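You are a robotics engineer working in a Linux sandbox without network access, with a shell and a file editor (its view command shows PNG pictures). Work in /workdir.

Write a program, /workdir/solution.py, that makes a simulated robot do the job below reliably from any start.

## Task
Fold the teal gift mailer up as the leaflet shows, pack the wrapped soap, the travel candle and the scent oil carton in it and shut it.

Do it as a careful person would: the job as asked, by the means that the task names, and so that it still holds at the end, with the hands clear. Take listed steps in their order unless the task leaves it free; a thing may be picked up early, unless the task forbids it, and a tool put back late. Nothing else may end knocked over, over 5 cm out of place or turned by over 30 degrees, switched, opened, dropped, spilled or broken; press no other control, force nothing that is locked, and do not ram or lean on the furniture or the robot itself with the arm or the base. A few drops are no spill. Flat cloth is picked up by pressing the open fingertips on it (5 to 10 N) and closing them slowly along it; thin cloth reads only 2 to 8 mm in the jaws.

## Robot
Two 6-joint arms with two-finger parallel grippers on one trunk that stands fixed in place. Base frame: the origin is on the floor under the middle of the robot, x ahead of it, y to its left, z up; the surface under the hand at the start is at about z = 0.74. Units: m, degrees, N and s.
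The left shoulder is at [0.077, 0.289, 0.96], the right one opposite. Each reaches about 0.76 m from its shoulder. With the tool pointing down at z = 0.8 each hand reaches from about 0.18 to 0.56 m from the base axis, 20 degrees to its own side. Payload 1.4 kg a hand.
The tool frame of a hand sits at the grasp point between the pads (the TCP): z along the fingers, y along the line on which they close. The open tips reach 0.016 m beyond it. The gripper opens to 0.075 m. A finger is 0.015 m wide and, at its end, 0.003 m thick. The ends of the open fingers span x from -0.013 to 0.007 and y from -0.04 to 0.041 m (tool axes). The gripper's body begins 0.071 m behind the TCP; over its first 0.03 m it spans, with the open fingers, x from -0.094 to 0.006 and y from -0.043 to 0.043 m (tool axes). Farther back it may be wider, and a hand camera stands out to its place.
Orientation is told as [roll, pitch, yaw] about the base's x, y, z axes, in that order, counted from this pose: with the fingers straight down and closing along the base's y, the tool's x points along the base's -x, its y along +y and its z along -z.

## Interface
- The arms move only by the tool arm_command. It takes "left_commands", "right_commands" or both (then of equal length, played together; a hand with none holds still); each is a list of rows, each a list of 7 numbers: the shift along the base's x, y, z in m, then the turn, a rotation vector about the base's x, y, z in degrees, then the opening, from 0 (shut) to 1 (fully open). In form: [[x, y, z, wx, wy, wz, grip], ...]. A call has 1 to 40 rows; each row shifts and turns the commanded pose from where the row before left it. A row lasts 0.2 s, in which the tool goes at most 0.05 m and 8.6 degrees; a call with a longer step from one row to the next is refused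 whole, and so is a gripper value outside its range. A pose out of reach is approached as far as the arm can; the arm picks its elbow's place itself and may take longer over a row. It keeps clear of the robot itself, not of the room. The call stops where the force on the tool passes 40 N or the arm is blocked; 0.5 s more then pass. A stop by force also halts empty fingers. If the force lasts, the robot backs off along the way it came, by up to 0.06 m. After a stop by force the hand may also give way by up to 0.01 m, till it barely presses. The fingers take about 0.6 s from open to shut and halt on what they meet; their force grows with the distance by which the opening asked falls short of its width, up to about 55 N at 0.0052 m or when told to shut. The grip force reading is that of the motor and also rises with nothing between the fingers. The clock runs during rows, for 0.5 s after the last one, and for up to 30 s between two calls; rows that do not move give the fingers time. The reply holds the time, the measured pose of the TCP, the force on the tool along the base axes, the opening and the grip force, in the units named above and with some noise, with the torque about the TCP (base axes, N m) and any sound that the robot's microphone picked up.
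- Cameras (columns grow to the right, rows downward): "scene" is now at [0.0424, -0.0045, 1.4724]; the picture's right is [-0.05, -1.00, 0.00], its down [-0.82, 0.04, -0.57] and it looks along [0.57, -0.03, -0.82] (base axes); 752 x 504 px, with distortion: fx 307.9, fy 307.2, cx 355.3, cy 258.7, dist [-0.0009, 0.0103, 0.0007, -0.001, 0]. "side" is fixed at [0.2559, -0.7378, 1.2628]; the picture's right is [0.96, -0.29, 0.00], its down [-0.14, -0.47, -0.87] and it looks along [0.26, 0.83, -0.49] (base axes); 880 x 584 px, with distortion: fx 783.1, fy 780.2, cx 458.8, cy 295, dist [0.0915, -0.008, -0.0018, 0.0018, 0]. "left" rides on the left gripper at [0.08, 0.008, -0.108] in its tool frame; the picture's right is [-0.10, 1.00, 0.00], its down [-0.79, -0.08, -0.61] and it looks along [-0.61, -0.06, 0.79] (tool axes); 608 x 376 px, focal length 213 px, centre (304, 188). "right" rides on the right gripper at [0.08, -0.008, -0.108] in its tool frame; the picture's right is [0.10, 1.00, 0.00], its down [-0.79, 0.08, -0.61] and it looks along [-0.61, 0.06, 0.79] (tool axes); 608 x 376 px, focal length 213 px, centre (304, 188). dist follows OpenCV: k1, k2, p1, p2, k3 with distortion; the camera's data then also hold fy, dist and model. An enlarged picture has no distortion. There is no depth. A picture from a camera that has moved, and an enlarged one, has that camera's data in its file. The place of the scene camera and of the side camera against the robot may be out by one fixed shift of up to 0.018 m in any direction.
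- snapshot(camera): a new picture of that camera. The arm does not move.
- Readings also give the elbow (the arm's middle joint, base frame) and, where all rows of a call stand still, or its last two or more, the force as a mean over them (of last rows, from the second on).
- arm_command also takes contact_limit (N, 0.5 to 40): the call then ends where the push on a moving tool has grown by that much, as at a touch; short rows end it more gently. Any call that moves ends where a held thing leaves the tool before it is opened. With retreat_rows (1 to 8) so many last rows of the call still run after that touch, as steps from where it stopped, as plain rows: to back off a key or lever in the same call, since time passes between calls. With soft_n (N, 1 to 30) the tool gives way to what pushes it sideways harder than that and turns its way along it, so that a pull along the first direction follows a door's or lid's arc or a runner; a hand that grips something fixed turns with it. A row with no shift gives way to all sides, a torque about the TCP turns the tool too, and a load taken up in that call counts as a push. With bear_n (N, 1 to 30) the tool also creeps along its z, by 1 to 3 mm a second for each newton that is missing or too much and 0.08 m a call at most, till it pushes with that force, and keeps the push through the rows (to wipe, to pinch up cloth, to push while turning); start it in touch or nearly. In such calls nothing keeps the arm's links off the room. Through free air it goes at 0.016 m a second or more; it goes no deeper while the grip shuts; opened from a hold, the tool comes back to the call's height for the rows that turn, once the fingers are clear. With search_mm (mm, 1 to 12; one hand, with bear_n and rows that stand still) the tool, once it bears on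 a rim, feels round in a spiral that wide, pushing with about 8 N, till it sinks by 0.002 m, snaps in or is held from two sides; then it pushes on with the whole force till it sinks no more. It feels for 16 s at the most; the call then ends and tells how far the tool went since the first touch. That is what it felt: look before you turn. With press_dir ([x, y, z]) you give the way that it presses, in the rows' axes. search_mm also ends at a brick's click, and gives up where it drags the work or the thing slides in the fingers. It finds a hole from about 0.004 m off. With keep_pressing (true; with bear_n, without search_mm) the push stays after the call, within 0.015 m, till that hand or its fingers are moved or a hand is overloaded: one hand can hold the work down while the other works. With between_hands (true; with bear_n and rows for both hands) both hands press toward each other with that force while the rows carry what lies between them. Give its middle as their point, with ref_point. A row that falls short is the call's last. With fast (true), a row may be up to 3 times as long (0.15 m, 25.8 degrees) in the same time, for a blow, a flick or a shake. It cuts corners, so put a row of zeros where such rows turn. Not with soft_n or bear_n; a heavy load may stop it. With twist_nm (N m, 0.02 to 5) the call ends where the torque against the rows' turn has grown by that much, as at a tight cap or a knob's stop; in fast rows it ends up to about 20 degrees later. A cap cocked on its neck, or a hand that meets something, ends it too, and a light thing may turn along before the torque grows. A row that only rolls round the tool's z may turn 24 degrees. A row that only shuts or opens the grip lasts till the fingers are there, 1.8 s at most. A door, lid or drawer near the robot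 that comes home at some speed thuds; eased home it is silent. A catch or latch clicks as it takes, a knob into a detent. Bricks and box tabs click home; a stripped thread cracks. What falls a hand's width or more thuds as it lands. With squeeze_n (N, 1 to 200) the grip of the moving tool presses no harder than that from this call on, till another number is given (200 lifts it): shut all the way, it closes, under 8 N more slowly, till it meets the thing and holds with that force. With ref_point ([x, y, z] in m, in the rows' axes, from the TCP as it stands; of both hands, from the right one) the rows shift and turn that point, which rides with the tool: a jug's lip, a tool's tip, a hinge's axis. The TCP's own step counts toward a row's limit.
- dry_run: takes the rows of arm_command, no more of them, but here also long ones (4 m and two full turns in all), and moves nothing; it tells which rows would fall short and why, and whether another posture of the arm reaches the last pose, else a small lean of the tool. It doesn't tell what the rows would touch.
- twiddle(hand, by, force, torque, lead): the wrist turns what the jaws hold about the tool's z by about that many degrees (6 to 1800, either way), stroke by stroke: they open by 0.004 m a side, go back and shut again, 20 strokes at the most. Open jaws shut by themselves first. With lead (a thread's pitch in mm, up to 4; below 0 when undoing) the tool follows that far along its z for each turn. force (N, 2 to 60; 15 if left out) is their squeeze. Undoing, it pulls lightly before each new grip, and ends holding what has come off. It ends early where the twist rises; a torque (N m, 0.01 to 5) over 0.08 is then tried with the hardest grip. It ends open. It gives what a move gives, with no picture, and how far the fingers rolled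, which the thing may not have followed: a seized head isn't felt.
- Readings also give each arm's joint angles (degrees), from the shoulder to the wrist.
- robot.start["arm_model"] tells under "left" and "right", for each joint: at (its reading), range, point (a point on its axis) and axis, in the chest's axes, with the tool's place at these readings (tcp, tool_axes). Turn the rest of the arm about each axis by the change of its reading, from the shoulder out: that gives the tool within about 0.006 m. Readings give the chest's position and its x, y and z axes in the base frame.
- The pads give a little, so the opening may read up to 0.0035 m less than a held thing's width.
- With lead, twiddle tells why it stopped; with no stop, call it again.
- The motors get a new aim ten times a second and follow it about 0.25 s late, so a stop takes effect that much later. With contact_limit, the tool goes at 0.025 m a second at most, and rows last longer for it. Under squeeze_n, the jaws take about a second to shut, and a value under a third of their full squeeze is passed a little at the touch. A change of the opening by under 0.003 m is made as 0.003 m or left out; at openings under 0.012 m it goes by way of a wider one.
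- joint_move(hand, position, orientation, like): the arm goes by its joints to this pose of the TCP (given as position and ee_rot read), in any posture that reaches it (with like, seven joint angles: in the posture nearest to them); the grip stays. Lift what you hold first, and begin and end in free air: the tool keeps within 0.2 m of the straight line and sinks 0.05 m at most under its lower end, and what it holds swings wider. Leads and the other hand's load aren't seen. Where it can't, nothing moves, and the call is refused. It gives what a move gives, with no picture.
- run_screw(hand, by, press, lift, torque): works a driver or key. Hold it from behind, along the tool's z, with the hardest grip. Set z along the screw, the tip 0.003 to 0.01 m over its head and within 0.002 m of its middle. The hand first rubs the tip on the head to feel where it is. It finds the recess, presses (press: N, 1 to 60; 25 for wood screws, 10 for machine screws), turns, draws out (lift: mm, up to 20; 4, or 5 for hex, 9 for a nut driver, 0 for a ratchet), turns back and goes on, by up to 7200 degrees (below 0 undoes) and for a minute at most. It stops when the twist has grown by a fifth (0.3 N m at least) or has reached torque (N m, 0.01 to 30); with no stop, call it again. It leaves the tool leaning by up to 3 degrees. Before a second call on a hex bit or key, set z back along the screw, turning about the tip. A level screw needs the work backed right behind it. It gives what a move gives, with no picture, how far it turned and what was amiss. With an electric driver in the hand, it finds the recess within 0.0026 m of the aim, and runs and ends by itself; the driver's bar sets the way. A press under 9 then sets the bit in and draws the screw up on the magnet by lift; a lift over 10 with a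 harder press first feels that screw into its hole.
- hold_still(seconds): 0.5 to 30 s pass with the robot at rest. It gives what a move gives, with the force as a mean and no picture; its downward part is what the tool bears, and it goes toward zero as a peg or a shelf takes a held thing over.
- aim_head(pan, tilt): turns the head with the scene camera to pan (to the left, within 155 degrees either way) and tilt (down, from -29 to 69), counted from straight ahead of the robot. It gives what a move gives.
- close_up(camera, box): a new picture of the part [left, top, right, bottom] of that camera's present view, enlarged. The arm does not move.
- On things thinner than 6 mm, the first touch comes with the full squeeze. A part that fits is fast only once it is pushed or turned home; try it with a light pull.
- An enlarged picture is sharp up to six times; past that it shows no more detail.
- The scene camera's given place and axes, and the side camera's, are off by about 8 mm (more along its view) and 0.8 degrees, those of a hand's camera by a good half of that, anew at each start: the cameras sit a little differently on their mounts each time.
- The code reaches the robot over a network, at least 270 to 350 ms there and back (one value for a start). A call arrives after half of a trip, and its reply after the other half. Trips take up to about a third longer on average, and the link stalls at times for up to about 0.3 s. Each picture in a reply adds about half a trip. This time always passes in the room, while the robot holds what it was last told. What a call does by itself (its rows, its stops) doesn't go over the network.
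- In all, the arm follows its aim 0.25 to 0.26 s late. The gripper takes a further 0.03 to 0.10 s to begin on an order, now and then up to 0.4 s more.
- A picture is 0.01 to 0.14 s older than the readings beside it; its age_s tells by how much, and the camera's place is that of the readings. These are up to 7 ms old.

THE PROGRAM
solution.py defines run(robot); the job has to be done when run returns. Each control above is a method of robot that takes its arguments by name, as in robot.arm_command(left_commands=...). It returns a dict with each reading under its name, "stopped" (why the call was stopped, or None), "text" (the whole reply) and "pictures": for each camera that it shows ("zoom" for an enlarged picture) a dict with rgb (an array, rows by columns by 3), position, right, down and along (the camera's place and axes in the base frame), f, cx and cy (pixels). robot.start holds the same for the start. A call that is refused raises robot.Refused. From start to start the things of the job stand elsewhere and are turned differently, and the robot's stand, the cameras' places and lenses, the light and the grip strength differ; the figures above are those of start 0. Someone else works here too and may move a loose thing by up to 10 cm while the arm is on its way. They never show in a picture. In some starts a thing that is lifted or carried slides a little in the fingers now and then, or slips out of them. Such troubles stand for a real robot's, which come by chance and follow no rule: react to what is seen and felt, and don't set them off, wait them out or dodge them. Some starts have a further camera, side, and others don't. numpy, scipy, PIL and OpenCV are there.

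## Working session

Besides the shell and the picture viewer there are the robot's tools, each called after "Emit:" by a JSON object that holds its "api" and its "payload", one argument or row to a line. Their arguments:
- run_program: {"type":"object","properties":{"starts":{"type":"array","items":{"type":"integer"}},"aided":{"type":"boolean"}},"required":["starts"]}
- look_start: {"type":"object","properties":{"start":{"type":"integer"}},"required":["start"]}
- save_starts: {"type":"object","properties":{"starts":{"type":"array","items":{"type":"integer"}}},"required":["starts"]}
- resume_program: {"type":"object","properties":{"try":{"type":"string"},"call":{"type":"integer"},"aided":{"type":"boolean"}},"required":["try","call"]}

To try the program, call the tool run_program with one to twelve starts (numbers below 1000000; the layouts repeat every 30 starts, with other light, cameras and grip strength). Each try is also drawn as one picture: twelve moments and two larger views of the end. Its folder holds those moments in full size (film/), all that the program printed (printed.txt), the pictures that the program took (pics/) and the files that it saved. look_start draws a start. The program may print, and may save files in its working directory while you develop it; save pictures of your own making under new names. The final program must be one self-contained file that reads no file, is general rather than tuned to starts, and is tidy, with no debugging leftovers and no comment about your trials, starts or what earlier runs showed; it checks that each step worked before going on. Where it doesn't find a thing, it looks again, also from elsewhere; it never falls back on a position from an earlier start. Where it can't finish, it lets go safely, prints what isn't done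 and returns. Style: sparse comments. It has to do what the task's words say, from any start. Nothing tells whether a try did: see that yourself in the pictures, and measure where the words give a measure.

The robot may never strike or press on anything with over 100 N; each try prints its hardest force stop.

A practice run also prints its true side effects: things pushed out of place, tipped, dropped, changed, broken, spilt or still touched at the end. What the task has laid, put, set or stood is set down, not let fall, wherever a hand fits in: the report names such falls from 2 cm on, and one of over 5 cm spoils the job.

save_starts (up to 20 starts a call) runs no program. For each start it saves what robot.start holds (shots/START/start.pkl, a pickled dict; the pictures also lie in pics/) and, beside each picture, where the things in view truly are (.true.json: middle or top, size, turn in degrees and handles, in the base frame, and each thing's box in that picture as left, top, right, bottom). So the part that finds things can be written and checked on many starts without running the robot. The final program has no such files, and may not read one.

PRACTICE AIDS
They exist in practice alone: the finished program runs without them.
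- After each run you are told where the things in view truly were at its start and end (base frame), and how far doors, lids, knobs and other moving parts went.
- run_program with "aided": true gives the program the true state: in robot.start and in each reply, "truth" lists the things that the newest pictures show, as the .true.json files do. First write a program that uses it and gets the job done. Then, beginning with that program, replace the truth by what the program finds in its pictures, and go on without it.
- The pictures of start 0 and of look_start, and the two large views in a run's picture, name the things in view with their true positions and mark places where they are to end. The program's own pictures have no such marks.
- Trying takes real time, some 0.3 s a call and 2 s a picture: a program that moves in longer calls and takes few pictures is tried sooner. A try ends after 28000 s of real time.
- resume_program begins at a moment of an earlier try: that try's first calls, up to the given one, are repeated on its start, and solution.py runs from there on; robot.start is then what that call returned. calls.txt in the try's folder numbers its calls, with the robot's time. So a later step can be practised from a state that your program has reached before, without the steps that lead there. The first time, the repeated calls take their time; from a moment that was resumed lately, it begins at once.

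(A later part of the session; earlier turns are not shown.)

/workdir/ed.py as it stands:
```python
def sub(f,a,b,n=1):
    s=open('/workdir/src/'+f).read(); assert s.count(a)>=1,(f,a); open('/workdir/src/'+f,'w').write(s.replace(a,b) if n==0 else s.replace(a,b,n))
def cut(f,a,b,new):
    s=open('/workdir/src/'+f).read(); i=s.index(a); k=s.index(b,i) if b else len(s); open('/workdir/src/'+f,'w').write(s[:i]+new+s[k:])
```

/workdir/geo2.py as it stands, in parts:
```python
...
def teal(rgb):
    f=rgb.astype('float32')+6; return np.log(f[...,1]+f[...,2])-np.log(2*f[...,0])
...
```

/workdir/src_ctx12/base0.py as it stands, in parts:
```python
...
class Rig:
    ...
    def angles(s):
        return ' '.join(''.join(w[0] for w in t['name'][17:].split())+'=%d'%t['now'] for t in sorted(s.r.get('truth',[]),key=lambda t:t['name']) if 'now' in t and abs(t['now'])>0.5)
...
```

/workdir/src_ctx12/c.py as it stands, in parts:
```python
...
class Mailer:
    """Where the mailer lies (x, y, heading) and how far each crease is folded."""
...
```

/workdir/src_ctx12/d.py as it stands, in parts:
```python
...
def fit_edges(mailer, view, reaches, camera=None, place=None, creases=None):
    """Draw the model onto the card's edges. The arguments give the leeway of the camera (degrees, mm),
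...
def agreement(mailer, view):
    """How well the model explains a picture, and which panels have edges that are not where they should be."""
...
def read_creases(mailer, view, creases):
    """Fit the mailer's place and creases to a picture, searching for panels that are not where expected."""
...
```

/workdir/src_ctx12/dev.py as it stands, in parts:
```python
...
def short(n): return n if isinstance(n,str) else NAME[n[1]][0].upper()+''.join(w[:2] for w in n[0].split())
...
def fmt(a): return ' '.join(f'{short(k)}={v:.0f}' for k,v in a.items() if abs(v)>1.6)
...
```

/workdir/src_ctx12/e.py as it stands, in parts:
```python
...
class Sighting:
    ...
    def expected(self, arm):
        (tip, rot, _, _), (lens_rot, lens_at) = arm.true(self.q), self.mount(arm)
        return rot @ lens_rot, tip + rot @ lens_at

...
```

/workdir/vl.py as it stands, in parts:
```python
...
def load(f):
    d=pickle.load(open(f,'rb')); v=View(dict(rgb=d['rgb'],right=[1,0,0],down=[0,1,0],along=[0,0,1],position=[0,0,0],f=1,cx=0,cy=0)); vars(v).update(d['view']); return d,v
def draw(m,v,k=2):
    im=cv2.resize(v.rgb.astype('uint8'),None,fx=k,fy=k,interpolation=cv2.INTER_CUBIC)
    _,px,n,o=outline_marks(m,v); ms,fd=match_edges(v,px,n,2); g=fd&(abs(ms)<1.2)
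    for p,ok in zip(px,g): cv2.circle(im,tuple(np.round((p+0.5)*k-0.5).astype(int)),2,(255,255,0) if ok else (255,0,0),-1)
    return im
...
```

```bash
cd /workdir && grep -B12 -A8 '! 193' runs/081_start74/printed.txt | cut -c1-200;  awk '/== fold_front1/{p=1} p' runs/081_start83/printed.txt | cut -c1-200 | head -110
```

```text
  under r:[  -1. -205.    4.] F[ 0.5  2.2 -1. ] | front=83 back=86 Rbaea=88 Rto=0 |  
  rolled r:[ -3. -91.  56.] F[ 0.3 -0.  -4.5] | Rfrea=93 Rbaea=94 Rou=91 Rto=85 Rin=32 | [397. 214.  13.] 
  bent r:[  0. -81.  47.] F[ 0.5 -0.2 -2.5] | front=84 Rfrea=89 Rbaea=89 Rou=88 Rto=91 Rin=32 | [397. 214.  13.] 
  down 1.0 31.9 r:[  3. -77.  36.] F[ 2.   1.  -4.9] | front=86 Rfrea=92 Rou=90 Rto=96 Rin=43 | [397. 214.  13.] 
  down 4.7 31.9 r:[ -7. -79.   8.] F[-0.7 -1.1 -1.5] | Rfrea=90 Rto=97 Rin=59 | [397. 214.  13.] 
  ! 175 arm_command stopped in row 8 (right hand): the held thing left the tool; the commanded pose is now the measured one []
  pinched 8.4 r:[ -6. -91.   8.] F[-0.9 -0.8  2.2] | front=83 Rto=69 Rin=111 | [397. 214.  13.] 
  tilt 0 8.4 r:[-11. -90.   9.] F[  1.   -0.  -17.3] | front=82 | [393. 210.  13.] 
  tilt 9 11.6 r:[ -9. -88.  10.] F[ -0.8  -6.3 -12.6] | Rto=76 Rin=104 | [395. 212.  14.] 
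  tilt 14 13.9 r:[ -7. -83.  10.] F[ -0.9  -6.8 -11.3] |  | [396. 218.  14.] 
  tilt 18 16.5 r:[ -6. -81.  12.] F[ -0.8  -6.9 -11. ] |  | [397. 221.  13.] 
  tilt 22 19.1 r:[ -6. -81.  12.] F[ -0.6  -6.8 -10.6] |  | [398. 223.  13.] 
  ! 193 arm_command stopped in row 2 (left hand): the force on the tool passed its limit at 40 N (the readings are from after the stop); the commanded pose is now the measured one []
   HALTED stopped in row 2 (left hand): the force on the tool passed its limit at 40 N (the readings are from after the stop); the commanded pose is now the measured one
  look 198 [389.  221.2   5.2] 0.80/290 back=84 Lwi=9 Rou=50 Rto=45 Rin=77 Rwi=1 | off [ 3.  16.2 -0.8] Lto 4!=0
== slide2 call 198 t=484
   route [389.  221.2   5.2] [420. 148.   6.] 5
   confirm 2525.4
   HALTED the mailer has moved
  look 207 [393.7 251.8   2.2] 0.81/303 back=76 Lto=1 Lin=15 Lwi=6 Rfrea=84 Rbaea=78 Rou=17 Rto=50 Rin=74 | off [ 2.7 15.8 -0.8] 
== slide3 call 207 t=506
== fold_front1 call 98 t=236
  ! 102 arm_command stopped in row 17 (left hand): the force on the tool passed its limit at 47 N (the readings are from after the stop); the commanded pose is now the measured one []
   HALTED stopped in row 17 (left hand): the force on the tool passed its limit at 47 N (the readings are from after the stop); the commanded pose is now the measured one
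  look 107 [436.3 130.4   4.4] 0.91/302  | off [10.3 -4.6  0.4] Lwi 6!=11
== fold_front2 call 107 t=265
  ! 111 arm_command stopped in row 17 (left hand): the force on the tool passed its limit at 48 N (the readings are from after the stop); the commanded pose is now the measured one []
   HALTED stopped in row 17 (left hand): the force on the tool passed its limit at 48 N (the readings are from after the stop); the commanded pose is now the measured one
  look 116 [436.3 130.7   4.3] 0.92/308 tuck=1 Lto=2 | off [10.3 -4.3  0.3] Lwi 6!=11
== fold_front3 call 116 t=295
  peak l:[-16.  42.  26.] F[ 10.3  -0.9 -20.3] r:[ 21. -34.   3.] F[ -0.3  -0.4 -21.9] | front=153 back=38 lid=1 Lfrea=-49 Lwi=11 Rfrea=-49 | [429. 135.   3.] 
  look 135 [439.5 130.9   3.3] 0.82/304 front=82 back=36 lid=3 tuck=4 Lfrea=-29 Lwi=10 Rfrea=-27 Rwi=-6 | off [10.5 -4.1  0.3] 
== fold_back1 call 135 t=337
  peak l:[15. 60. 33.] F[ -7.5  -1.  -18. ] r:[ -14. -121.    1.] F[ -0.3  -0.9 -21.6] | front=85 back=150 lid=2 Lfrea=-30 Lbaea=-29 Rfrea=-30 Rbaea=-29 Rou=-0 | [429. 135.   3.] 
  look 153 [440.  130.7   3.7] 0.75/278 back=88 lid=-1 tuck=-0 Lbaea=-14 Lto=5 Lwi=4 Rfrea=-30 Rbaea=-11 Rto=9 Rin=10 Rwi=-0 | off [11.  -4.3  0.7] front 81!=85 Lto 5!=1 Lwi 4!=11
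== fold_ears-1 call 153 t=381
  ear 86 r:[ 18. -92.  17.] F[-0.1  0.2  0.7] | back=86 lid=1 Lbaea=-14 Rbaea=93 | [429. 135.   3.] 
  ear 164 r:[-45. -55.  18.] F[-0.9  0.1  0.3] | front=80 Rfrea=167 Rbaea=48 | [429. 135.   3.] 
  ear 164 r:[ 48. -53.  23.] F[ 0.2 -0.3  0.5] | back=74 Rfrea=89 Rbaea=167 | [429. 135.   3.] 
  look 172 [438.5 130.3   3.4] 0.72/249 front=77 back=74 lid=2 Lto=2 Lwi=8 Rfrea=89 Rbaea=89 Rto=-2 Rin=20 | off [ 9.5 -4.7  0.4] 
== square_walls1 call 172 t=433
  look 185 [439.9 131.2   3.3] 0.70/237 front=83 back=86 Lin=16 | off [ 9.9 -4.8  0.3] Lwi 7!=11
== roll_side-1 call 185 t=473
   table 5.9
  under r:[  -1. -208.    3.] F[ 0.4  3.  -1.3] | front=85 back=86 Rfrea=87 Rbaea=90 Rto=-0 Rin=12 |  
  rolled r:[ -2. -92.  54.] F[-0.  -0.2 -3.7] | Rfrea=93 Rbaea=94 Rou=91 Rto=87 Rin=31 | [431. 137.   4.] 
  bent r:[ -0. -81.  45.] F[ 0.2 -0.5 -2. ] | Rfrea=92 Rbaea=90 Rou=89 Rto=94 Rin=32 | [431. 137.   4.] 
  down 1.0 31.3 r:[  2. -79.  29.] F[ 0.8  0.6 -3.5] | front=86 Rfrea=93 Rbaea=91 Rou=90 Rto=98 Rin=47 | [431. 137.   4.] 
  down 3.1 31.3 r:[  1. -78.  20.] F[-0.2 -0.1 -2.5] | Rin=53 | [431. 137.   4.] 
  pinched 8.7 r:[  1. -90.  20.] F[-0.2 -0.  -0.6] | front=85 Rfrea=90 Rbaea=90 Rto=69 Rin=111 | [431. 137.   4.] 
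  tilt 0 8.7 r:[ -0. -86.  21.] F[  0.   -0.4 -16.2] | front=82 | [428. 140.   4.] 
  tilt 9 11.6 r:[ -1. -86.  21.] F[ -0.5  -6.3 -13.1] | Rto=79 Rin=102 | [428. 140.   4.] 
  ! 210 arm_command None ['heard: click, click']
  tilt 14 14.8 r:[ -2. -87.  21.] F[ -0.2  -6.1 -12.6] | Rto=81 Rin=99 | [429. 140.   4.] 
  look 214 [444.1 140.2   5. ] 0.71/206 back=89 Lin=11 Rou=90 Rto=80 Rin=100 | off [11.1 -4.8  1. ] front 84!=88 Lto 4!=0 Lwi 6!=11
== fold_ears1 call 214 t=533
  ear 86 l:[16. 94. 17.] F[-0.1 -0.8  0.2] | front=88 back=88 Lbaea=97 Rto=77 Rin=104 | [430. 148.   6.] 
  ear 164 l:[-32.  64.  19.] F[-2.  -2.5 -1.4] | front=86 Lfrea=-53 Lbaea=50 | [446. 129.   2.] 
  ear 164 l:[52. 53. 27.] F[ 0.5 -0.1 -0.6] |  | [446. 129.   2.] 
  ! 233 arm_command stopped in row 2 (right hand): the force on the tool passed its limit at 40 N (the readings are from after the stop); the commanded pose is now the measured one []
   HALTED stopped in row 2 (right hand): the force on the tool passed its limit at 40 N (the readings are from after the stop); the commanded pose is now the measured one
  look 238 [450.5 122.3   0.2] 0.72/201 Lfrea=-50 Lbaea=52 | off [11.5 -5.7  0.2] front 84!=88
== fold_ears2 call 238 t=594
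  ear 164 l:[-39.  61.  18.] F[-1.3 -1.5 -0.7] | front=88 lid=-0 | [438. 127.   0.] 
  ear 164 l:[44. 56. 21.] F[ 1.8 -0.8 -1.2] | Lbaea=172 | [438. 127.   0.] 
  look 255 [443.9 116.1  -1.3] 0.77/219 Lbaea=92 Lou=-4 Lto=10 Lin=7 | off [10.9 -5.9  0.7] front 85!=88 Lou -4!=0 Lto 10!=0 Lin 7!=14
== fold_ears3 call 255 t=640
  ear 164 l:[-39.  59.  17.] F[-1.5 -0.8  0.1] | Lbaea=93 Rto=78 Rin=102 | [432. 119.  -1.] 
  look 268 [439.5 109.5  -1.6] 0.75/215 Lto=7 Lin=10 | off [11.5 -5.5  0.4] front 85!=88 Lto 7!=0 Lin 10!=14
== fold_ears4 call 268 t=675
  ear 164 l:[-38.  60.  17.] F[-1.7 -0.9  0.3] | Rto=80 Rin=100 | [428. 113.  -2.] 
  look 281 [436.3 103.8  -1.5] 0.75/213 Lou=-1 Rwi=2 | off [11.3 -5.2  0.5] Lfrea -50!=-53 Lto 5!=0 Lin 10!=14
== fold_ears5 call 281 t=709
  ear 164 l:[-40.  60.  17.] F[-1.7 -0.9  0. ] | Rto=81 Rin=100 | [424. 107.  -1.] 
  look 294 [424.2  97.2  -3.2] 0.71/203  | off [11.2 -5.8  0.8] Lfrea -50!=-53 Lto 5!=0 Lin 10!=14
== slide1 call 294 t=742
   route [424.2  97.2  -3.2] [436.  84.   2.] 2
   HALTED the wall is not in the jaws
  look 302 [424.   97.2  -3.3] 0.72/205 Lto=4 | off [11.  -5.8  0.7] Lfrea -49!=-53 Lto 4!=0
== slide2 call 302 t=759
   route [424.   97.2  -3.3] [436.  84.   2.] 2
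   HALTED the wall is not in the jaws
  look 310 [424.4  97.2  -3.4] 0.72/204  | off [11.4 -5.8  0.6] front 85!=88 Lfrea -50!=-53 Lto 5!=0
== slide3 call 310 t=776
   route [424.4  97.2  -3.4] [436.  84.   2.] 2
   HALTED the wall is not in the jaws
  look 318 [424.6  97.1  -3.6] 0.74/212 Lto=8 | off [11.6 -5.9  0.4] front 85!=88 Lou -4!=0 Lto 8!=0 Lin 10!=14
== slide4 call 318 t=793
   route [424.6  97.1  -3.6] [436.  84.   2.] 2
   HALTED the wall is not in the jaws
  look 326 [424.4  97.2  -3.6] 0.76/218  | off [11.4 -5.8  0.4] front 85!=88 Lou -3!=0 Lto 7!=0
Not done: the mailer is not folded, not packed, not shut (an ear does not stay in).
== end call 328 t=815
END front=88 back=89 Lfrea=-53 Lbaea=92 Lin=14 Lwi=11 Rfrea=90 Rbaea=90 Rou=90 Rto=81 Rin=98
```

```bash
cd /workdir && awk '/== pry_front1/{p=1} p' runs/081_start76/printed.txt | cut -c1-230 | grep -v 'HALTED stopped' | head -80; cat src/d.py
```

```text
== pry_front1 call 76 t=173
  pinched 59.7 l:[-81.  53.   1.] F[ -2.6  -0.3 -27.5] | Rto=0 Rin=14 |  
  ! 81 arm_command stopped in row 8 (left hand): the force on the tool passed its limit at 40 N (the readings are from after the stop); the commanded pose is now the measured one []
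  look 85 [432.1 107.1   3.4] 0.98/331 front=8 Rin=14 | off [  2.1 -17.9  -0.6] 
== pry_front2 call 85 t=195
  ! 86 arm_command stopped in row 17 (left hand): the force on the tool passed its limit at 40 N (the readings are from after the stop); the commanded pose is now the measured one []
  look 90 [432.4 107.2   3.2] 0.98/330  | off [  2.4 -17.8  -0.8] 
== pry_front3 call 90 t=207
  pinched 58.1 l:[-81.  50.   2.] F[ -2.4  -0.1 -28.2] | front=9 |  
  rocked 50.5 l:[-78.  51.  27.] F[ -2.4   0.  -22. ] | front=52 |  
  look 98 [432.6 107.    3.2] 0.93/313 front=22 | off [  2.6 -17.   -0.8] 
== raise_back1 call 98 t=227
  under l:[152.  69.  59.] F[ 0.6 -0.4 -0.1] r:[-89. -26.   9.] F[ 0.5  0.4 -8.8] | front=15 | [422. 125.   7.] 
  raised l:[ 28.  67. 117.] F[-2.4  0.2  1. ] r:[-28. -22.   8.] F[  0.1  -1.  -15.6] | front=18 back=88 lid=6 Lwi=18 Rou=1 | [425. 126.   6.] 
  look 113 [426.9 108.5   5.4] 0.93/306 front=17 back=39 tuck=6 Lto=3 Lwi=6 Rbaea=-6 Rto=-3 Rin=19 Rwi=-6 | off [  1.9 -17.5  -0.6] Lwi 6!=11 Rin 19!=14
== fold_front1 call 113 t=267
  peak l:[-13.  41.  28.] F[ 10.3  -0.9 -20.3] r:[ 18. -38.   2.] F[ -0.2   0.4 -22.4] | front=149 back=39 lid=1 Lfrea=-34 Lwi=11 Rfrea=-34 Rou=0 | [430. 124.   4.] 
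  look 132 [432.2 107.1   3.2] 0.79/259 front=80 tuck=3 Lfrea=42 Lin=12 Rfrea=78 Rto=3 Rin=13 | off [  2.2 -16.9  -0.8] Lfrea 42!=-18 Lto 4!=1 Lwi 7!=10
== fold_back1 call 132 t=308
  peak l:[15. 58. 32.] F[ -8.5  -0.2 -18.1] r:[ -15. -122.    1.] F[ -0.2  -0.4 -22.1] | front=82 back=151 lid=2 Lfrea=-18 Lbaea=-34 Rfrea=-18 Rbaea=-34 Rto=1 | [430. 124.   4.] 
  look 151 [431.8 106.8   3.5] 0.68/227 back=89 tuck=-1 Lbaea=-19 Rbaea=-17 Rwi=-2 | off [  1.8 -17.2  -0.5] Lfrea 42!=-18 Lwi 5!=11
== fold_ears-1 call 151 t=352
  ear 86 r:[ 17. -91.  19.] F[0.1 0.2 0.4] | back=88 Lbaea=-18 Rbaea=93 | [430. 124.   4.] 
  ear 164 r:[-53. -55.  18.] F[-0.2  0.  -0. ] | front=73 Rbaea=48 | [430. 124.   4.] 
  ear 164 r:[ 48. -54.  26.] F[ 1.3  0.9 -1.1] | back=74 Rbaea=165 | [430. 124.   4.] 
  look 170 [431.6 106.5   3.3] 0.76/194 front=62 back=73 lid=3 Lfrea=6 Lwi=10 Rfrea=89 Rbaea=89 Rto=-1 Rin=19 Rwi=1 | off [  1.6 -17.5  -0.7] front 62!=73 Lfrea 6!=-18 Rin 19!=14
== fold_front2 call 170 t=402
   confirm 994.6
   HALTED the mailer has moved
  look 176 [432.8 111.1   4.1] 0.85/217 back=70 Lbaea=-13 Lwi=12 Rou=2 Rto=-7 Rin=22 | off [  1.8 -17.9  -0.9] front 62!=73 lid 2!=-1 Lfrea 6!=-18 Rin 22!=14
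== fold_front3 call 176 t=417
   confirm 1236.7
   HALTED the mailer has moved
  look 182 [438.5 108.7   7.7] 0.85/211 Lin=14 Rfrea=6 Rto=-11 Rin=27 Rwi=-2 | off [  1.5 -17.3  -0.3] front 60!=73 Lfrea 6!=-18 Rin 27!=14
== fold_front4 call 182 t=431
   confirm 1220.0
   HALTED the mailer has moved
  look 188 [449.  105.3  11.9] 0.85/218 Lto=0 Lwi=10 Rbaea=76 | off [  2.  -17.7  -1.1] front 60!=73 Lfrea 6!=-18
== slide4 call 188 t=445
   route [449.  105.3  11.9] [436.  84.   6.] 3
  look 197 [436.6  84.6   6.9] 0.85/222 back=73 lid=0 Lwi=6 Rou=-1 Rto=-8 | off [  1.6 -17.4  -0.1] front 60!=73 Lfrea 6!=-18 Lwi 6!=10 Rfrea 6!=-18 Rto -8!=1 Rin 26!=14
Not done: the mailer is not folded, not packed, not shut (the front wall does not stay up).
== end call 199 t=470
END front=73 back=73 Lfrea=-18 Lbaea=-13 Lin=14 Lwi=10 Rfrea=-18 Rbaea=76 Rin=14
# ---------------------------------------------------------------- pictures

MAP_CORNER, CELL = vec(-300, -700), 4


class View:
    """A picture with its camera."""

    def __init__(self, picture):
        self.rgb = picture['rgb'].astype('float32')
        self.rot = Rotation.from_matrix(np.c_[picture['right'], picture['down'], picture['along']]).as_matrix()
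        self.eye = 1e3 * np.array(picture['position'])
        self.f, self.centre = picture['f'], vec(picture['cx'], picture['cy'])
        self.size = vec(*self.rgb.shape[1::-1])
        red, green, blue = self.colours = cv2.GaussianBlur(self.rgb, (0, 0), 0.8).transpose(2, 0, 1)
        self.teal = ((green + blue) / 2 - red > 0.2 * green + 3) & (green > 0.8 * blue)
        wood = (red > green) & (green > 1.1 * blue) & (red > np.percentile(red, 70))
        # This mix of colours is zero both on the table and on the card's dark cut edges.
        self.card = green - red * (np.median(green[wood] / red[wood]) if wood.sum() > 100 else 0.82)

    def tint(self):
        """Red over green, green over blue and brightness: as logarithms, and against those of the table."""
        red, green, blue = self.colours + 2
        tint = np.log(np.stack([red / green, green / blue, green], -1))
        wood = (red > green) & (green > 1.1 * blue) & (red < 250)
        return tint - np.median(tint[wood & (red >= np.median(red[wood]))], 0) if wood.any() else tint

    def rays(self, pixels):
        """A point on the line of sight of each pixel."""
        return self.eye + np.c_[pixels - self.centre, np.full(len(pixels), self.f)] @ self.rot.T

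    def project(self, points):
        seen = (points - self.eye) @ self.rot
        return self.centre + self.f * seen[..., :2] / np.maximum(seen[..., 2:], 1e-3)

    def shows(self, pixels, border=3):
        return ((pixels > border) & (pixels < self.size - 1 - border)).all(-1)

    def from_above(self, image, height=TABLE):
        """An image in this view as a map of a level plane: rows run along x, columns along y."""
        x, y = np.meshgrid(*(np.arange(a, a + 1400, CELL) for a in MAP_CORNER), indexing='ij')
        grid = self.project(np.stack([x, y, np.full(x.shape, height)], -1)).astype('float32')
        return cv2.remap(image.astype('float32'), grid, None, cv2.INTER_LINEAR)

    def onto(self, points, height=TABLE):
        """Where on a level plane these points seem to be."""
        return self.eye + (points - self.eye) * (height - self.eye[2]) / (points[..., 2:] - self.eye[2])


def filled(polygons, size):
    image = np.zeros(size, 'uint8')
    for corners in polygons:
        cv2.fillPoly(image, [np.round(16 * corners).astype('int32')], 1, shift=4)
    return image


def silhouette(mailer, view):
    return filled([view.project(c) for c in mailer.corners() if ((c - view.eye) @ view.rot[:, 2]).min() > 15],
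                  view.teal.shape)


def sample(image, pixels, order=1):
    return map_coordinates(image, [pixels[..., 1], pixels[..., 0]], order=order, mode='nearest')


def first_hits(frames, eye, points):
    """For the rays from the eye through the points: how far along (1 at the point) each panel is met."""
    hits = np.full((len(PANELS), len(points)), np.inf)
    for row, (name, panel) in zip(hits, PANELS.items()):
        rot, shift = frames[name]
        origin, rays = (eye - shift) @ rot, (points - eye) @ rot
        share = (CARD / 2 - origin[2]) / np.where(abs(rays[:, 2]) < 1e-9, 1e-9, rays[:, 2])
        inside = ((origin[:2] + share[:, None] * rays[:, :2]) @ panel.normals.T < panel.limits).all(1)
        row[inside & (share > 0)] = share[inside & (share > 0)]
    return hits


def outline_marks(mailer, view):
    """Points on those panel edges that should show, with the direction off the card in the picture."""
    frames, order = mailer.frames(), list(PANELS)
    points, outs, faces, cuts, owners = [], [], [], [], []
    for name in mailer.exposed():
        (rot, shift), marks = frames[name], PANELS[name].marks
        middle = marks[:, :3] @ rot.T + shift
        face = np.sign((view.eye - middle) @ rot[:, 2])[:, None] * rot[:, 2]
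        points.append(middle + face * CARD / 2)
        outs.append(marks[:, 3:6] @ rot.T)
        faces.append(face)
        cuts.append(marks[:, 6] > 0)
        owners.append(np.full(len(marks), order.index(name)))
    points, outs, faces, cuts, owners = map(np.concatenate, (points, outs, faces, cuts, owners))
    pixels = view.project(points)
    along = view.project(points + 0.1 * np.cross(faces, outs)) - pixels
    normals = along[:, ::-1] * [1, -1] / (np.linalg.norm(along, axis=1)[:, None] + 1e-12)
    spread = ((view.project(points + 0.1 * outs) - pixels) * normals).sum(1) * 10
    normals *= np.sign(spread)[:, None]
    rim = ((view.project(points - CARD * faces) - pixels) * normals).sum(1)
    depth = (points - view.eye) @ view.rot[:, 2]
    hidden = first_hits(frames, view.eye, points)
    hidden[owners, np.arange(len(points))] = np.inf
    beyond = points + np.c_[normals, np.zeros(len(points))] @ view.rot.T * np.maximum(2.5, 2 * depth / view.f)[:, None]
    bare = np.isinf(first_hits(frames, view.eye, beyond)).all(0)
    keep = (view.shows(pixels) & (depth > 30) & (hidden.min(0) > 1 - 1 / np.maximum(depth, 1))
            & (abs(spread) * depth / view.f > 0.12) & (bare | cuts & (rim > 0.6)))
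    return points[keep], pixels[keep], normals[keep], owners[keep]


def edge_strength(view, pixels, normals, offsets):
    """How sharply the card ends at each offset (in pixels, half a pixel apart) from each mark."""
    steps = np.arange(offsets[0] - 1.5, offsets[-1] + 1.1, 0.5)
    places = pixels[:, None] + steps[:, None] * normals[:, None]
    card = sample(view.card, places)
    return (card[:, 1:-4] - card[:, 5:]) / (abs(card[:, :-5]) + 15) * sample(view.teal, places[:, :-5], 0), card


def match_edges(view, pixels, normals, reach):
    """For each mark, how far off the card's edge is found, and whether it is found at all."""
    offsets = np.arange(-reach - 0.5, reach + 0.6, 0.5)
    strength, card = edge_strength(view, pixels, normals, offsets)
    drop = (card[:, 1:-4] - card[:, 5:]) * (strength > 0.1)
    best = np.argmax(drop * np.exp(-0.4 * (offsets / reach) ** 2), 1)
    found = (best > 0) & (best < len(offsets) - 1)
    rows, best = np.arange(len(best)), np.clip(best, 1, len(offsets) - 2)
    a, b, c = (drop[rows, best + k] for k in (-1, 0, 1))
    fine = np.clip(0.5 * (a - c) / np.minimum(a - 2 * b + c, -1e-6), -1, 1)
    return offsets[best] + 0.5 * fine, found & (strength[rows, best] > 0.14)


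def fit_edges(mailer, view, reaches, camera=None, place=None, creases=None):
    """Draw the model onto the card's edges. The arguments give the leeway of the camera (degrees, mm),
    of the mailer's place and of the creases. Returns the share and the number of marks that fit."""
    creases, order = creases or {}, list(PANELS)
    leeway = np.r_[np.repeat(camera or (), 3), place or (), list(creases.values())]
    moved = np.zeros(len(leeway))
    for reach in reaches:
        points, pixels, normals, owners = outline_marks(mailer, view)
        if len(points) < 10:
            return 0.0, 0
        misses, found = match_edges(view, pixels, normals, reach)
        seen = (points - view.eye) @ view.rot
        pull = np.c_[normals, -(normals * seen[:, :2]).sum(1) / seen[:, 2]] * view.f / seen[:, 2:] @ view.rot.T
        columns, frames = [], mailer.frames()
        if camera:
            columns += [*-np.radians(np.cross(points - view.eye, pull)).T, *-pull.T]
        if place:
            columns += [*pull.T[:2], np.radians(np.cross(points - mailer.at(0, 0, 0), pull)[:, 2])]
        for name in creases:
            (rot, shift), panel = frames[name], PANELS[name]
            lever = np.cross(points - (rot @ panel.crease + shift), pull) @ rot @ panel.axis
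            columns.append(np.radians(lever) * np.isin(owners, [order.index(n) for n in carried_by(name)]))
        jacobian, step = np.array(columns).T, np.zeros(len(leeway))
        prior = (max(0.7, reach / 3) / leeway) ** 2
        for _ in range(5):
            weights = found / (1 + ((misses - jacobian @ step) / max(0.6, reach / 5)) ** 2)
            step = np.linalg.solve(jacobian.T @ (jacobian * weights[:, None]) + np.diag(prior),
                                   jacobian.T @ (weights * misses) - prior * moved)
        good = found & (abs(misses - jacobian @ step) < 1.2)
        moved += step
        if camera:
            view.rot, view.eye, step = from_rotvec(step[:3]) @ view.rot, view.eye + step[3:6], step[6:]
        if place:
            mailer.place, step = mailer.place + step[:3], step[3:]
        for name, change in zip(creases, step):
            mailer.angles[name] = min(mailer.angles[name] + change, MOST.get(name, 130))
    return good.mean(), int(good.sum())


def agreement(mailer, view):
    """How well the model explains a picture, and which panels have edges that are not where they should be."""
    _, pixels, normals, owners = outline_marks(mailer, view)
    misses, found = match_edges(view, pixels, normals, 2)
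    good = found & (abs(misses) < 1.5)
    area = (silhouette(mailer, view) != view.teal).sum() * (np.linalg.norm(mailer.at(0, 0, 0) - view.eye) / view.f) ** 2
    amiss = [name for i, name in enumerate(PANELS) if good[owners == i].sum() < max(0.6 * (owners == i).sum(), 5 * (name[0] == 'wing'))]
    return good.sum() - 0.5 * (~good).sum() - area / 40, amiss


def read_creases(mailer, view, creases):
    """Fit the mailer's place and creases to a picture, searching for panels that are not where expected."""
    def settled(start, reaches, names):
        fit_edges(start, view, reaches, place=(3, 3, 1.5), creases={name: 8 for name in names})
        return start

    def merit(m):
        return agreement(m, view)[0] - sum(min(abs(m.angles[n] - expected[n]), 30) for n in creases) / 15

    expected, shifted = mailer.angles, find_mailer(view, mailer, range(-9, 10, 3), 45)[0]
    mailer = max((settled(m.folded({}), [14, 9, 5, 3, 2], creases) for m in (mailer, shifted)), key=merit)
    for name in creases:
        group = [n for n in carried_by(name) if n in creases]
        if set(agreement(mailer, view)[1]) & set(carried_by(name)):
            starts = [{name: angle} for angle in range(-30 * (len(group) == 1), MOST.get(name, 121), 12)]
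            if name[0] == 'outer':
                starts += [{(n, name[1]): k * angle for n, angle in ROLL.items()} for k in np.arange(0, 1.01, 0.1)]
            mailer = max([mailer] + [settled(mailer.folded(s), [14, 7, 3], group) for s in starts], key=merit)
    return settled(mailer, [4, 2, 2], creases)


def read_lid(mailer, view):
    """The angles of lid and tuck flap in a hand's picture from aside."""
    def settled(lid, tuck):
        shape, seen = mailer.folded({'lid': lid, 'tuck': tuck}), copy.copy(view)
        fit_edges(shape, seen, [10, 8, 5, 3, 2], camera=(0.7, 3), creases={'lid': 3, **({'tuck': 8} if tuck < 80 else {})})
        return agreement(shape, seen)[0], shape.angles['lid'], shape.angles['tuck']

    starts = [(90, 88), (84, 92), (77, 99), (70, 107)] + [(lid, 60) for lid in range(6, 75, 8)]
    return max(settled(*start) for start in starts)[1:]


def find_mailer(view, mailer, turns, reach):
    """The rough place of the mailer in its present shape, and how well that shape fits there."""
    teal, best = view.from_above(view.teal), (-1, None)
    cells = MAP_CORNER + CELL * (np.indices(np.array(teal.shape) - 160).transpose(1, 2, 0) + 80)
    near = (np.linalg.norm(cells - mailer.place[:2], axis=2) < reach).astype('uint8')
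    for change in turns:
        turned = Mailer(mailer.place + change * EZ, mailer.angles)
        shape = filled([(view.onto(c) - turned.at(0, 0, 0))[:, 1::-1] / CELL + 80 for c in turned.corners()], (161, 161))
        weights = ((2.0 * shape - cv2.dilate(shape, np.ones((11, 11)))) / shape.sum()).astype('float32')
        _, score, _, (column, row) = cv2.minMaxLoc(cv2.matchTemplate(teal, weights, cv2.TM_CCORR), near)
        best = max(best, (score, (*cells[row, column], wrap(turned.place[2]))))
    return Mailer(best[1], mailer.angles), best[0]


class Table:
    """Where the table's front edge is, and how much bare table there is around each point."""

    def __init__(self, view, mailer):
        rgb = cv2.GaussianBlur(view.from_above(view.rgb), (0, 0), 0.7) + 1
        own = cv2.dilate(view.from_above(silhouette(mailer, view)), np.ones((5, 5))) > 0.1
        near = cv2.dilate(own.astype('uint8'), np.ones((41, 41))) > 0
        ratio = np.log(rgb / np.median(rgb[near & ~own & (rgb[..., 0] > 1.35 * rgb[..., 2])], 0))
        bare = own | (np.ptp(ratio, axis=2) < 0.22) & (ratio.mean(2) > -0.5)
        bare = cv2.morphologyEx(bare.astype('uint8'), cv2.MORPH_CLOSE, np.ones((3, 3)))
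        row, column = ((mailer.place[:2] - MAP_CORNER) / CELL).astype(int)
        edge = row - np.argmax(bare[row::-1, max(0, column - 70):column + 50].mean(1) < 0.45)
        bare[:edge + 7] = 1
        self.edge = MAP_CORNER[0] + CELL * edge
        self.room = CELL * cv2.distanceTransform(bare, cv2.DIST_L2, 5)

    def clearance(self, points):
        return sample(self.room, (points[:, 1::-1] - MAP_CORNER[::-1]) / CELL).min()


def slide_onto_card(mailer, view, reach=60):
    """Turn a camera that is some degrees out till the model roughly covers the card in its picture."""
    shape = silhouette(mailer, view)
    lit = view.rgb.max(2) > 0.4 * np.percentile(view.rgb, 80)
    evidence = np.pad(np.where(view.teal, 1, -1.0 * lit).astype('float32'), reach)
    spot = cv2.minMaxLoc(cv2.matchTemplate(evidence, shape.astype('float32') - 0.5, cv2.TM_CCORR))[3]
    right, down = np.degrees((vec(*spot) - reach) / view.f)
    view.rot = view.rot @ from_rotvec([down, -right, 0])


def find_fingertip(rgb, pixel, reach=26):
    """The top of the dark finger whose tip is expected near this pixel."""
    left, top = np.round(pixel - reach).astype(int)
    patch = cv2.resize(rgb[top:top + 2 * reach + 12, left:left + 2 * reach].max(2), None, fx=4, fy=4)
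    dark = patch < (np.percentile(patch[-40:], 8) + np.median(patch[:40])) / 2
    count, labels, stats, _ = cv2.connectedComponentsWithStats(dark.astype('uint8'))
    if count < 2:
        return None
    rows, columns = np.nonzero(labels == 1 + np.argmax(stats[1:, 4]))
    near = rows < rows.min() + 6
    if rows.min() == 0 or np.ptp(columns[near]) > 40:
        return None
    return vec(left, top) + (vec(columns[near].mean(), rows.min() - 0.5) + 0.5) / 4 - 0.5
```

```bash
cd /workdir && cat tv.py vl.py; ls runs/081_start76/look_*
```

```text
from vl import *
import glob,sys
from multiprocessing import Pool
def one(f):
    d,v=load(f); t=time.time()
    cr=[n for n in d['creases'] if not(n in('front','back') and ('outer',1) not in d['creases'] and ('outer',-1) not in d['creases'])]
    pr=dict(d['prior'])
    if 'front' not in cr: pr.update(front=89,back=89)
    m=read_creases(Mailer(d['place'],pr),v,cr)
    sh,c=fit_edges(m,v,[2],place=(.1,.1,.1)); s=silhouette(m,v)
    stray=(v.teal>cv2.dilate(s,np.ones((7,7)))).sum()/s.sum(); cover=(v.teal&(s>0)).sum()/s.sum()
    out=f'{f[5:]} {sh:.2f}/{c} stray {stray:.3f} cover {cover:.2f} {time.time()-t:.1f}s'
    if 'true' in d: out+=f' off {m.place-d["true_place"]} '+' '.join(f'{short(k)} {m.angles[k]:.0f}!={d["true"][k]:.0f}' for k in cr if (k in d['fresh'] or 'front' not in cr) and abs(m.angles[k]-d['true'][k])>3)
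    return out
if __name__=='__main__':
    fs=sorted(sum([glob.glob(f'runs/{p}/look_*.pkl') for p in sys.argv[1:]],[]))
    with Pool(4) as p:
        for o in p.imap(one,fs): print(o)
from off import *
import sys
def load(f):
    d=pickle.load(open(f,'rb')); v=View(dict(rgb=d['rgb'],right=[1,0,0],down=[0,1,0],along=[0,0,1],position=[0,0,0],f=1,cx=0,cy=0)); vars(v).update(d['view']); return d,v
def draw(m,v,k=2):
    im=cv2.resize(v.rgb.astype('uint8'),None,fx=k,fy=k,interpolation=cv2.INTER_CUBIC)
    _,px,n,o=outline_marks(m,v); ms,fd=match_edges(v,px,n,2); g=fd&(abs(ms)<1.2)
    for p,ok in zip(px,g): cv2.circle(im,tuple(np.round((p+0.5)*k-0.5).astype(int)),2,(255,255,0) if ok else (255,0,0),-1)
    return im
if __name__=='__main__':
    d,v=load(sys.argv[1]); m=read_creases(Mailer(d['place'],d['prior']),v,d['creases'])
    print(fmt(m.angles)); cv2.imwrite('pics/v.png',draw(m,v)[:,:,::-1])
runs/081_start76/look_033.pkl
runs/081_start76/look_042.pkl
runs/081_start76/look_051.pkl
runs/081_start76/look_060.pkl
runs/081_start76/look_068.pkl
runs/081_start76/look_076.pkl
runs/081_start76/look_085.pkl
runs/081_start76/look_090.pkl
runs/081_start76/look_098.pkl
runs/081_start76/look_113.pkl
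runs/081_start76/look_132.pkl
runs/081_start76/look_151.pkl
runs/081_start76/look_170.pkl
runs/081_start76/look_176.pkl
runs/081_start76/look_182.pkl
runs/081_start76/look_188.pkl
runs/081_start76/look_197.pkl
```

```bash
cd /workdir && python3 vl.py runs/081_start76/look_132.pkl && cat off.py | head -30; nproc
```

```text
front=80 back=38 tuck=3 Lfrea=42 Lou=-2 Lto=4 Lin=12 Lwi=7 Rfrea=78 Rbaea=-5 Rto=3 Rin=13 Rwi=-7
import glob
for f in sorted(glob.glob('/workdir/src/?.py'))+['/workdir/src/dev.py']: exec(open(f).read())
class R0: pass
def job(place=(403,180,7),start=0,cls=None):
    r=R0(); r.start=pickle.load(open(f'/workdir/shots/{start}/start.pkl','rb')); r.truth={}
    j=(cls or Job)(r); j.mailer=Mailer(place); return j
def low(w): return round(cloud(w)[-(cloud(w)-w.tip)@w.rot[:,2]>20][:,2].min()-TABLE)
PL=((406,188,8),(430,240,5),(400,280,5),(400,90,5))
def depth(w,m,name,sign=1):
    R,t=m.frames()[name]; p=PANELS[name]; L=(cloud(w)-t)@R; ins=(L[:,:2]@p.normals.T-p.limits).max(1)<0
    z=L[ins,2] if sign>0 else CARD-L[ins,2]
    z=z[z<40]
    return round(float(z.max())) if len(z) else -99
def review(j,side,fn,angles,state,name,places=PL,below=6):
    """fn(m,angle)->(mailer, Way)"""
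    for a in angles:
        mg=[]
        for p in places:
            j.mailer=Mailer(p).folded(state); mm,w=fn(j.mailer,a); mg.append(round(j.hands.arms[side].margin(w)))
        g=panel_gaps(w,mm,below,12); g.pop(short(name),None)
        print(f'   {a}: {mg} low {low(w)} in {depth(w,mm,name)}',g)
def search(j,sides,fn,angles,state,backs,asides,rolls,places=PL,top=4,ignore=()):
    """fn(m,side,angle,rot)->(mailer,name,Way)"""
    for a in angles:
        res=[]
        for b in backs:
            for s in asides:
                for r in rolls:
                    side=sides[0]; m=Mailer(places[0]).folded(state); mm,name,w=fn(m,side,a,m.rot@posture(b,side*s,side*r))
                    g=panel_gaps(w,mm,20,14); [g.pop(short(n),None) for n in (name,*ignore)]
2
```

View /workdir/pics/v.png

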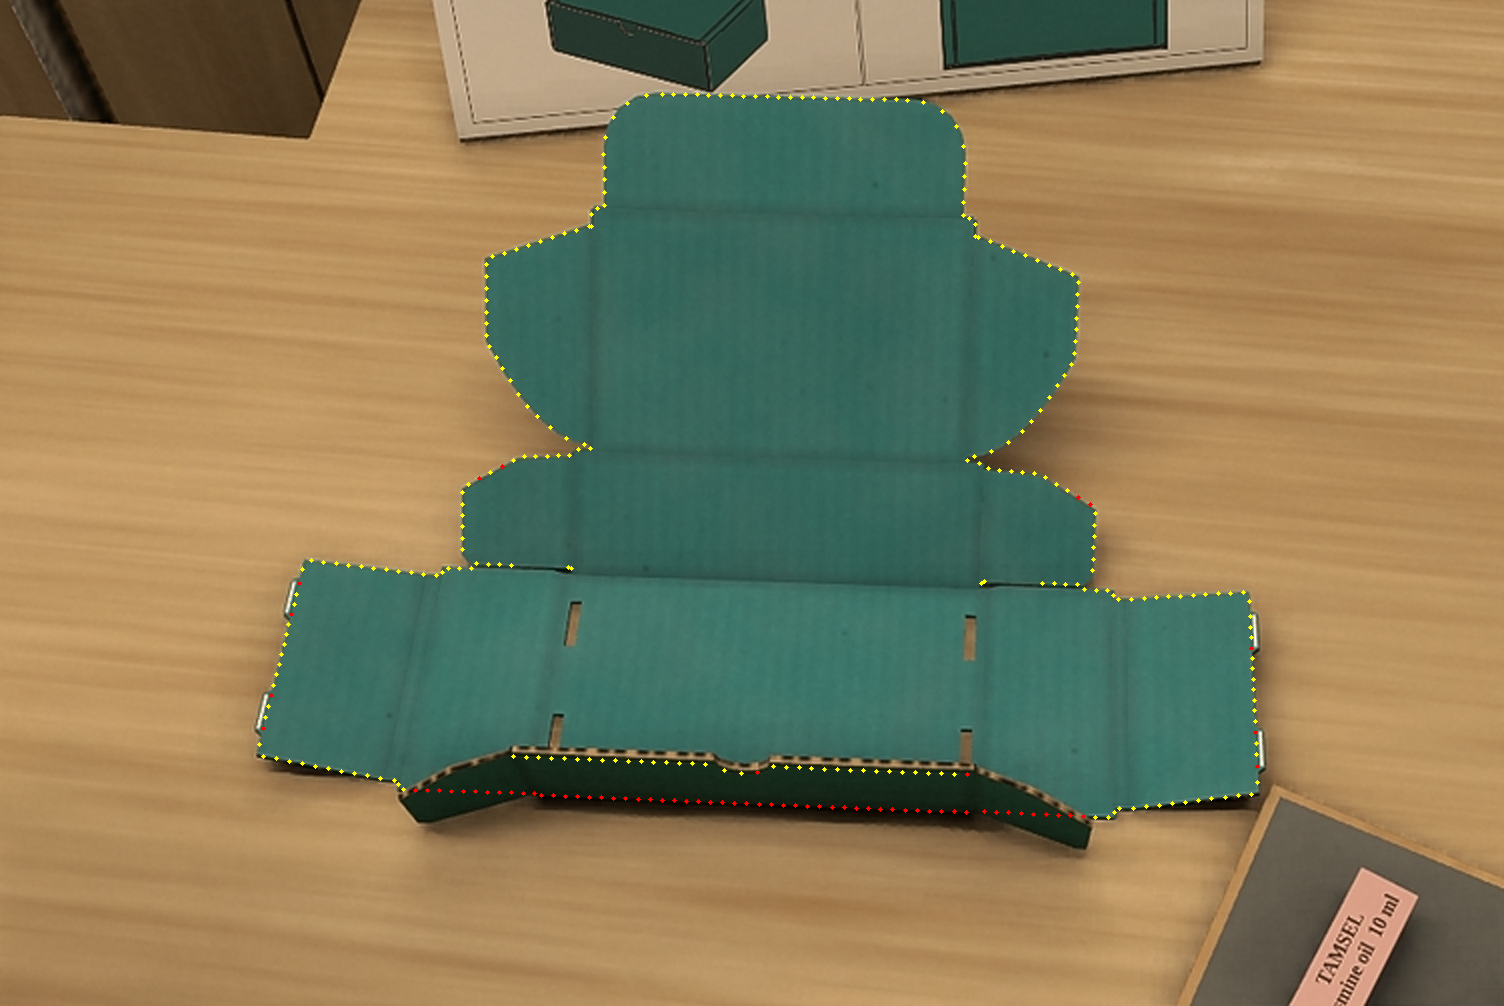

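```bash
cd /workdir && cat > t26.py <<'E'
from vl import *
d,v=load('runs/081_start76/look_132.pkl')
for x,y in ((225,398),(225,404),(225,408),(225,412),(225,420),(525,410),(525,414),(525,418),(525,423),(400,392),(400,398),(400,404),(400,410),(400,420),(400,330)):
    print((x,y),v.rgb[y,x],v.teal[y,x],v.card[y,x].round(1))
m=Mailer(d['true_place']+[2.2,-16.9,-.8],d['true']|{'base':0})
fit_edges(m,v,[4,2,2],place=(3,3,1.5),creases={n:8 for n in d['creases']})
print(fmt(m.angles),agreement(m,v))
a=draw(m,v,3)[1000:1350,500:1750]
t=cv2.resize(v.teal.astype('uint8')*255,None,fx=3,fy=3)[1000:1350,500:1750]
cv2.imwrite('pics/v.png',np.vstack([a[:,:,::-1],np.dstack([t]*3)]))
m=read_creases(Mailer(d['place'],d['prior']),v,d['creases']);print(fmt(m.angles),agreement(m,v))
E
python3 t26.py
```

```text
(225, 398) [18. 35. 21.] False 20.8
(225, 404) [18. 32. 20.] False 18.1
(225, 408) [45. 43. 26.] False 7.0
(225, 412) [88. 69. 46.] False -1.3
(225, 420) [142. 111.  75.] False -2.1
(525, 410) [22. 41. 27.] True 23.3
(525, 414) [21. 38. 25.] False 21.0
(525, 418) [19. 30. 16.] False 13.9
(525, 423) [88. 68. 44.] False -2.1
(400, 392) [21. 39. 24.] True 22.6
(400, 398) [20. 35. 21.] False 18.5
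(400, 404) [13.  9.  2.] False -0.6
(400, 410) [79. 61. 38.] False -1.3
(400, 420) [144. 113.  74.] False -1.7
(400, 330) [ 59. 117. 106.] True 70.1
front=80 back=38 tuck=4 Lfrea=-19 Lou=-2 Lto=2 Lin=14 Lwi=7 Rfrea=-18 Rbaea=11 Rin=16 Rwi=-6 (np.float64(2.510213736330172), ['front', ('front ear', 1), ('front ear', -1)])
front=80 back=38 tuck=3 Lfrea=42 Lou=-2 Lto=4 Lin=12 Lwi=7 Rfrea=78 Rbaea=-5 Rto=3 Rin=13 Rwi=-7 (np.float64(8.346145294815045), ['front', ('outer', 1), ('outer', -1)])
```

View /workdir/pics/v.png

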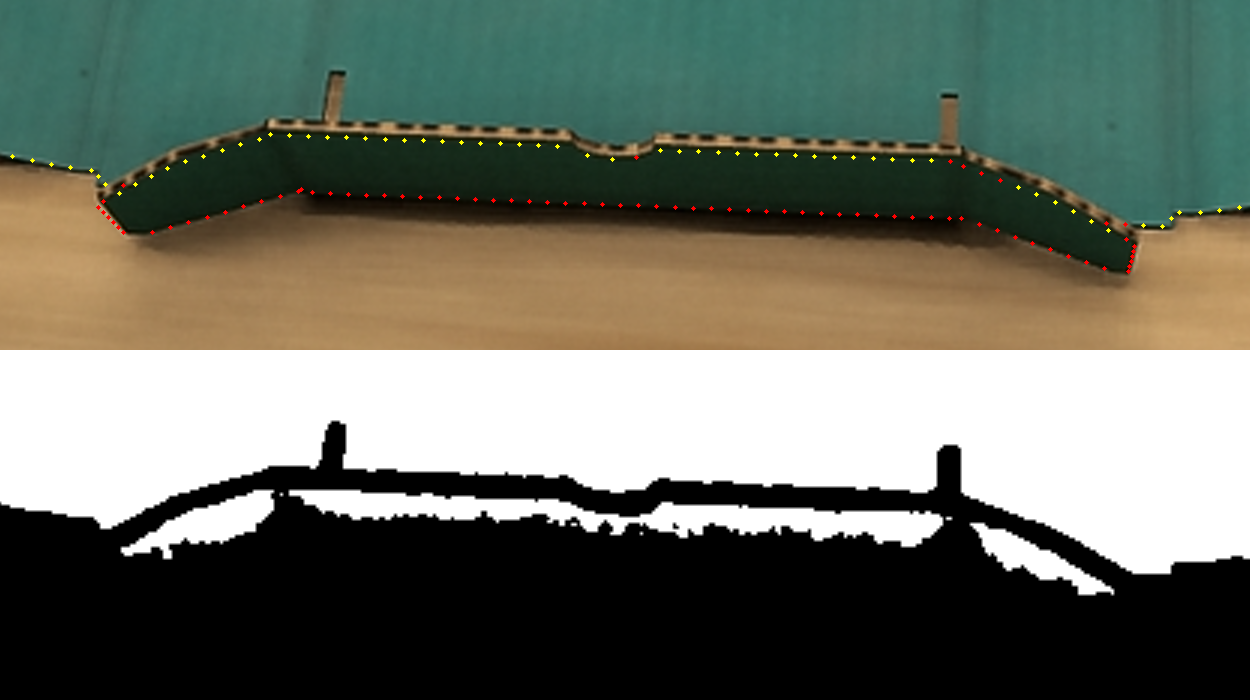

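```bash
cd /workdir && cp -r src src_ctx13 && cat > tv2.py <<'E'
from vl import *
import glob,sys
from multiprocessing import Pool
def one(f):
    d,v=load(f)
    if d['creases']==['lid','tuck'] and v.size[0]<700 or 'true' not in d: return None
    cr=d['creases']
    m=read_creases(Mailer(d['place'],d['prior']),v,cr)
    sh,c=fit_edges(m,v,[2],place=(.1,.1,.1))
    return f[5:],sh,c,m.place-d['true_place'],{k:(m.angles[k],d['true'][k]) for k in cr if k in d['fresh']},d['true'].get('lid',0)
if __name__=='__main__':
    fs=sorted(sum([glob.glob(f'runs/{p}/look_*.pkl') for p in sys.argv[2:]],[]))
    with Pool(2) as p: res=[r for r in p.imap(one,fs,4) if r]
    pickle.dump(res,open(f'/tmp/tv_{sys.argv[1]}.pkl','wb'))
E
cat > tv3.py <<'E'
from off import *
import sys
for tag in sys.argv[1:]:
    res=pickle.load(open(f'/tmp/tv_{tag}.pkl','rb')); print('#',tag,len(res),'share',np.mean([r[1] for r in res]).round(3),'shut',np.round(sorted(r[1] for r in res if r[5]>80 and r[2])[:4],2))
    n=Counter(); out=[]
    for f,sh,c,off,a,lid in res:
        if not c: continue
        bad={k:v for k,v in a.items() if abs(v[0]-v[1])>(9 if k[0] not in('top','inner') else 14) and not(lid>35 and k in('lid','tuck'))}
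        for k,v in a.items(): n[short(k)]+=abs(v[0]-v[1])>5
        if bad: out.append(f[9:-4].replace('look_','')+' '+' '.join(f'{short(k)} {v[0]:.0f}!={v[1]:.0f}' for k,v in bad.items()))
    print(dict(n)); print('; '.join(out))
E
time OMP_NUM_THREADS=1 OPENBLAS_NUM_THREADS=1 python3 tv2.py old '081_*' && python3 tv3.py old
```

```text
# old 333 share 0.763 shut [0.3 0.3 0.3 0.3]
{'front': np.int64(5), 'back': np.int64(0), 'Lfrea': np.int64(11), 'Lbaea': np.int64(0), 'Lou': np.int64(0), 'Lto': np.int64(16), 'Lin': np.int64(12), 'Rfrea': np.int64(5), 'Lwi': np.int64(25), 'lid': np.int64(19), 'tuck': np.int64(16), 'Rwi': np.int64(0), 'Rou': np.int64(0), 'Rto': np.int64(2), 'Rin': np.int64(7)}
62/218 Lfrea -1!=65; 65/154 Lfrea 42!=-18; 66/276 Rto 85!=70; 68/089 Lwi -0!=11; 73/098 Lwi 1!=11; 73/117 Lwi 2!=11; 73/154 Lfrea 42!=-27; 76/132 Lfrea 42!=-18; 76/151 Lfrea 42!=-18; 76/170 front 62!=73 Lfrea 6!=-18; 76/176 front 62!=73 Lfrea 6!=-18; 76/182 front 60!=73 Lfrea 6!=-18; 76/188 front 60!=73 Lfrea 6!=-18; 76/197 front 60!=73 Lfrea 6!=-18 Rfrea 6!=-18; 83/033 Rfrea 73!=-0
real	1m40.265s
user	3m13.517s
sys	0m2.420s
```

```bash
cd /workdir && python3 - <<'E'
from ed import *
sub('d.py',"""        self.teal = ((green + blue) / 2 - red > 0.2 * green + 3) & (green > 0.8 * blue)
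        wood =""","""        wood =""")
sub('d.py',"""else 0.82)

    def tint""","""else 0.82)
        shaded = self.card > 0.38 * green + 2
        self.teal = (shaded | ((green + blue) / 2 - red > 0.2 * green + 3)) & (green > 0.8 * blue)

    def tint""")
E
sed -i 's/print(dict(n))/print({k:int(v) for k,v in n.items() if v})/' tv3.py
export OMP_NUM_THREADS=1 OPENBLAS_NUM_THREADS=1; python3 tv2.py m1 '081_*' && python3 - <<'E'
from ed import *
sub('d.py',"sum(min(abs(m.angles[n] - expected[n]), 30) for n in creases) / 15","sum(min(abs(m.angles[n] - expected[n]), 60) for n in creases) / 10")
E
python3 tv2.py m2 '081_*'; python3 tv3.py m1 m2
```

```text
# m1 333 share 0.846 shut [0.5 0.5 0.5 0.5]
{'front': 1, 'Lfrea': 5, 'Lto': 9, 'Lin': 6, 'Rfrea': 4, 'Lwi': 22, 'lid': 15, 'tuck': 14, 'Rto': 2, 'Rin': 7}
62/218 Lfrea -2!=65; 64/310 lid 11!=-1 tuck -23!=0 Lwi 27!=7; 73/098 Lwi 1!=11; 76/151 Lfrea 42!=-18; 76/170 Lfrea 42!=-18; 76/188 front 60!=73 Lfrea 8!=-18; 83/033 Rfrea 66!=-0; 84/285 Lfrea -2!=67
# m2 333 share 0.846 shut [0.5 0.5 0.5 0.5]
{'front': 1, 'Lfrea': 4, 'Lto': 9, 'Lin': 6, 'Rfrea': 4, 'Lwi': 22, 'lid': 15, 'tuck': 13, 'Rto': 2, 'Rin': 7}
62/218 Lfrea -2!=65; 64/310 lid 11!=-1 tuck -23!=0 Lwi 27!=7; 73/098 Lwi 1!=11; 73/117 Lwi 1!=11; 76/151 Lfrea 42!=-18; 76/170 Lfrea 42!=-18; 76/188 front 60!=73 Lfrea 8!=-18; 83/033 Rfrea 66!=-0
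```

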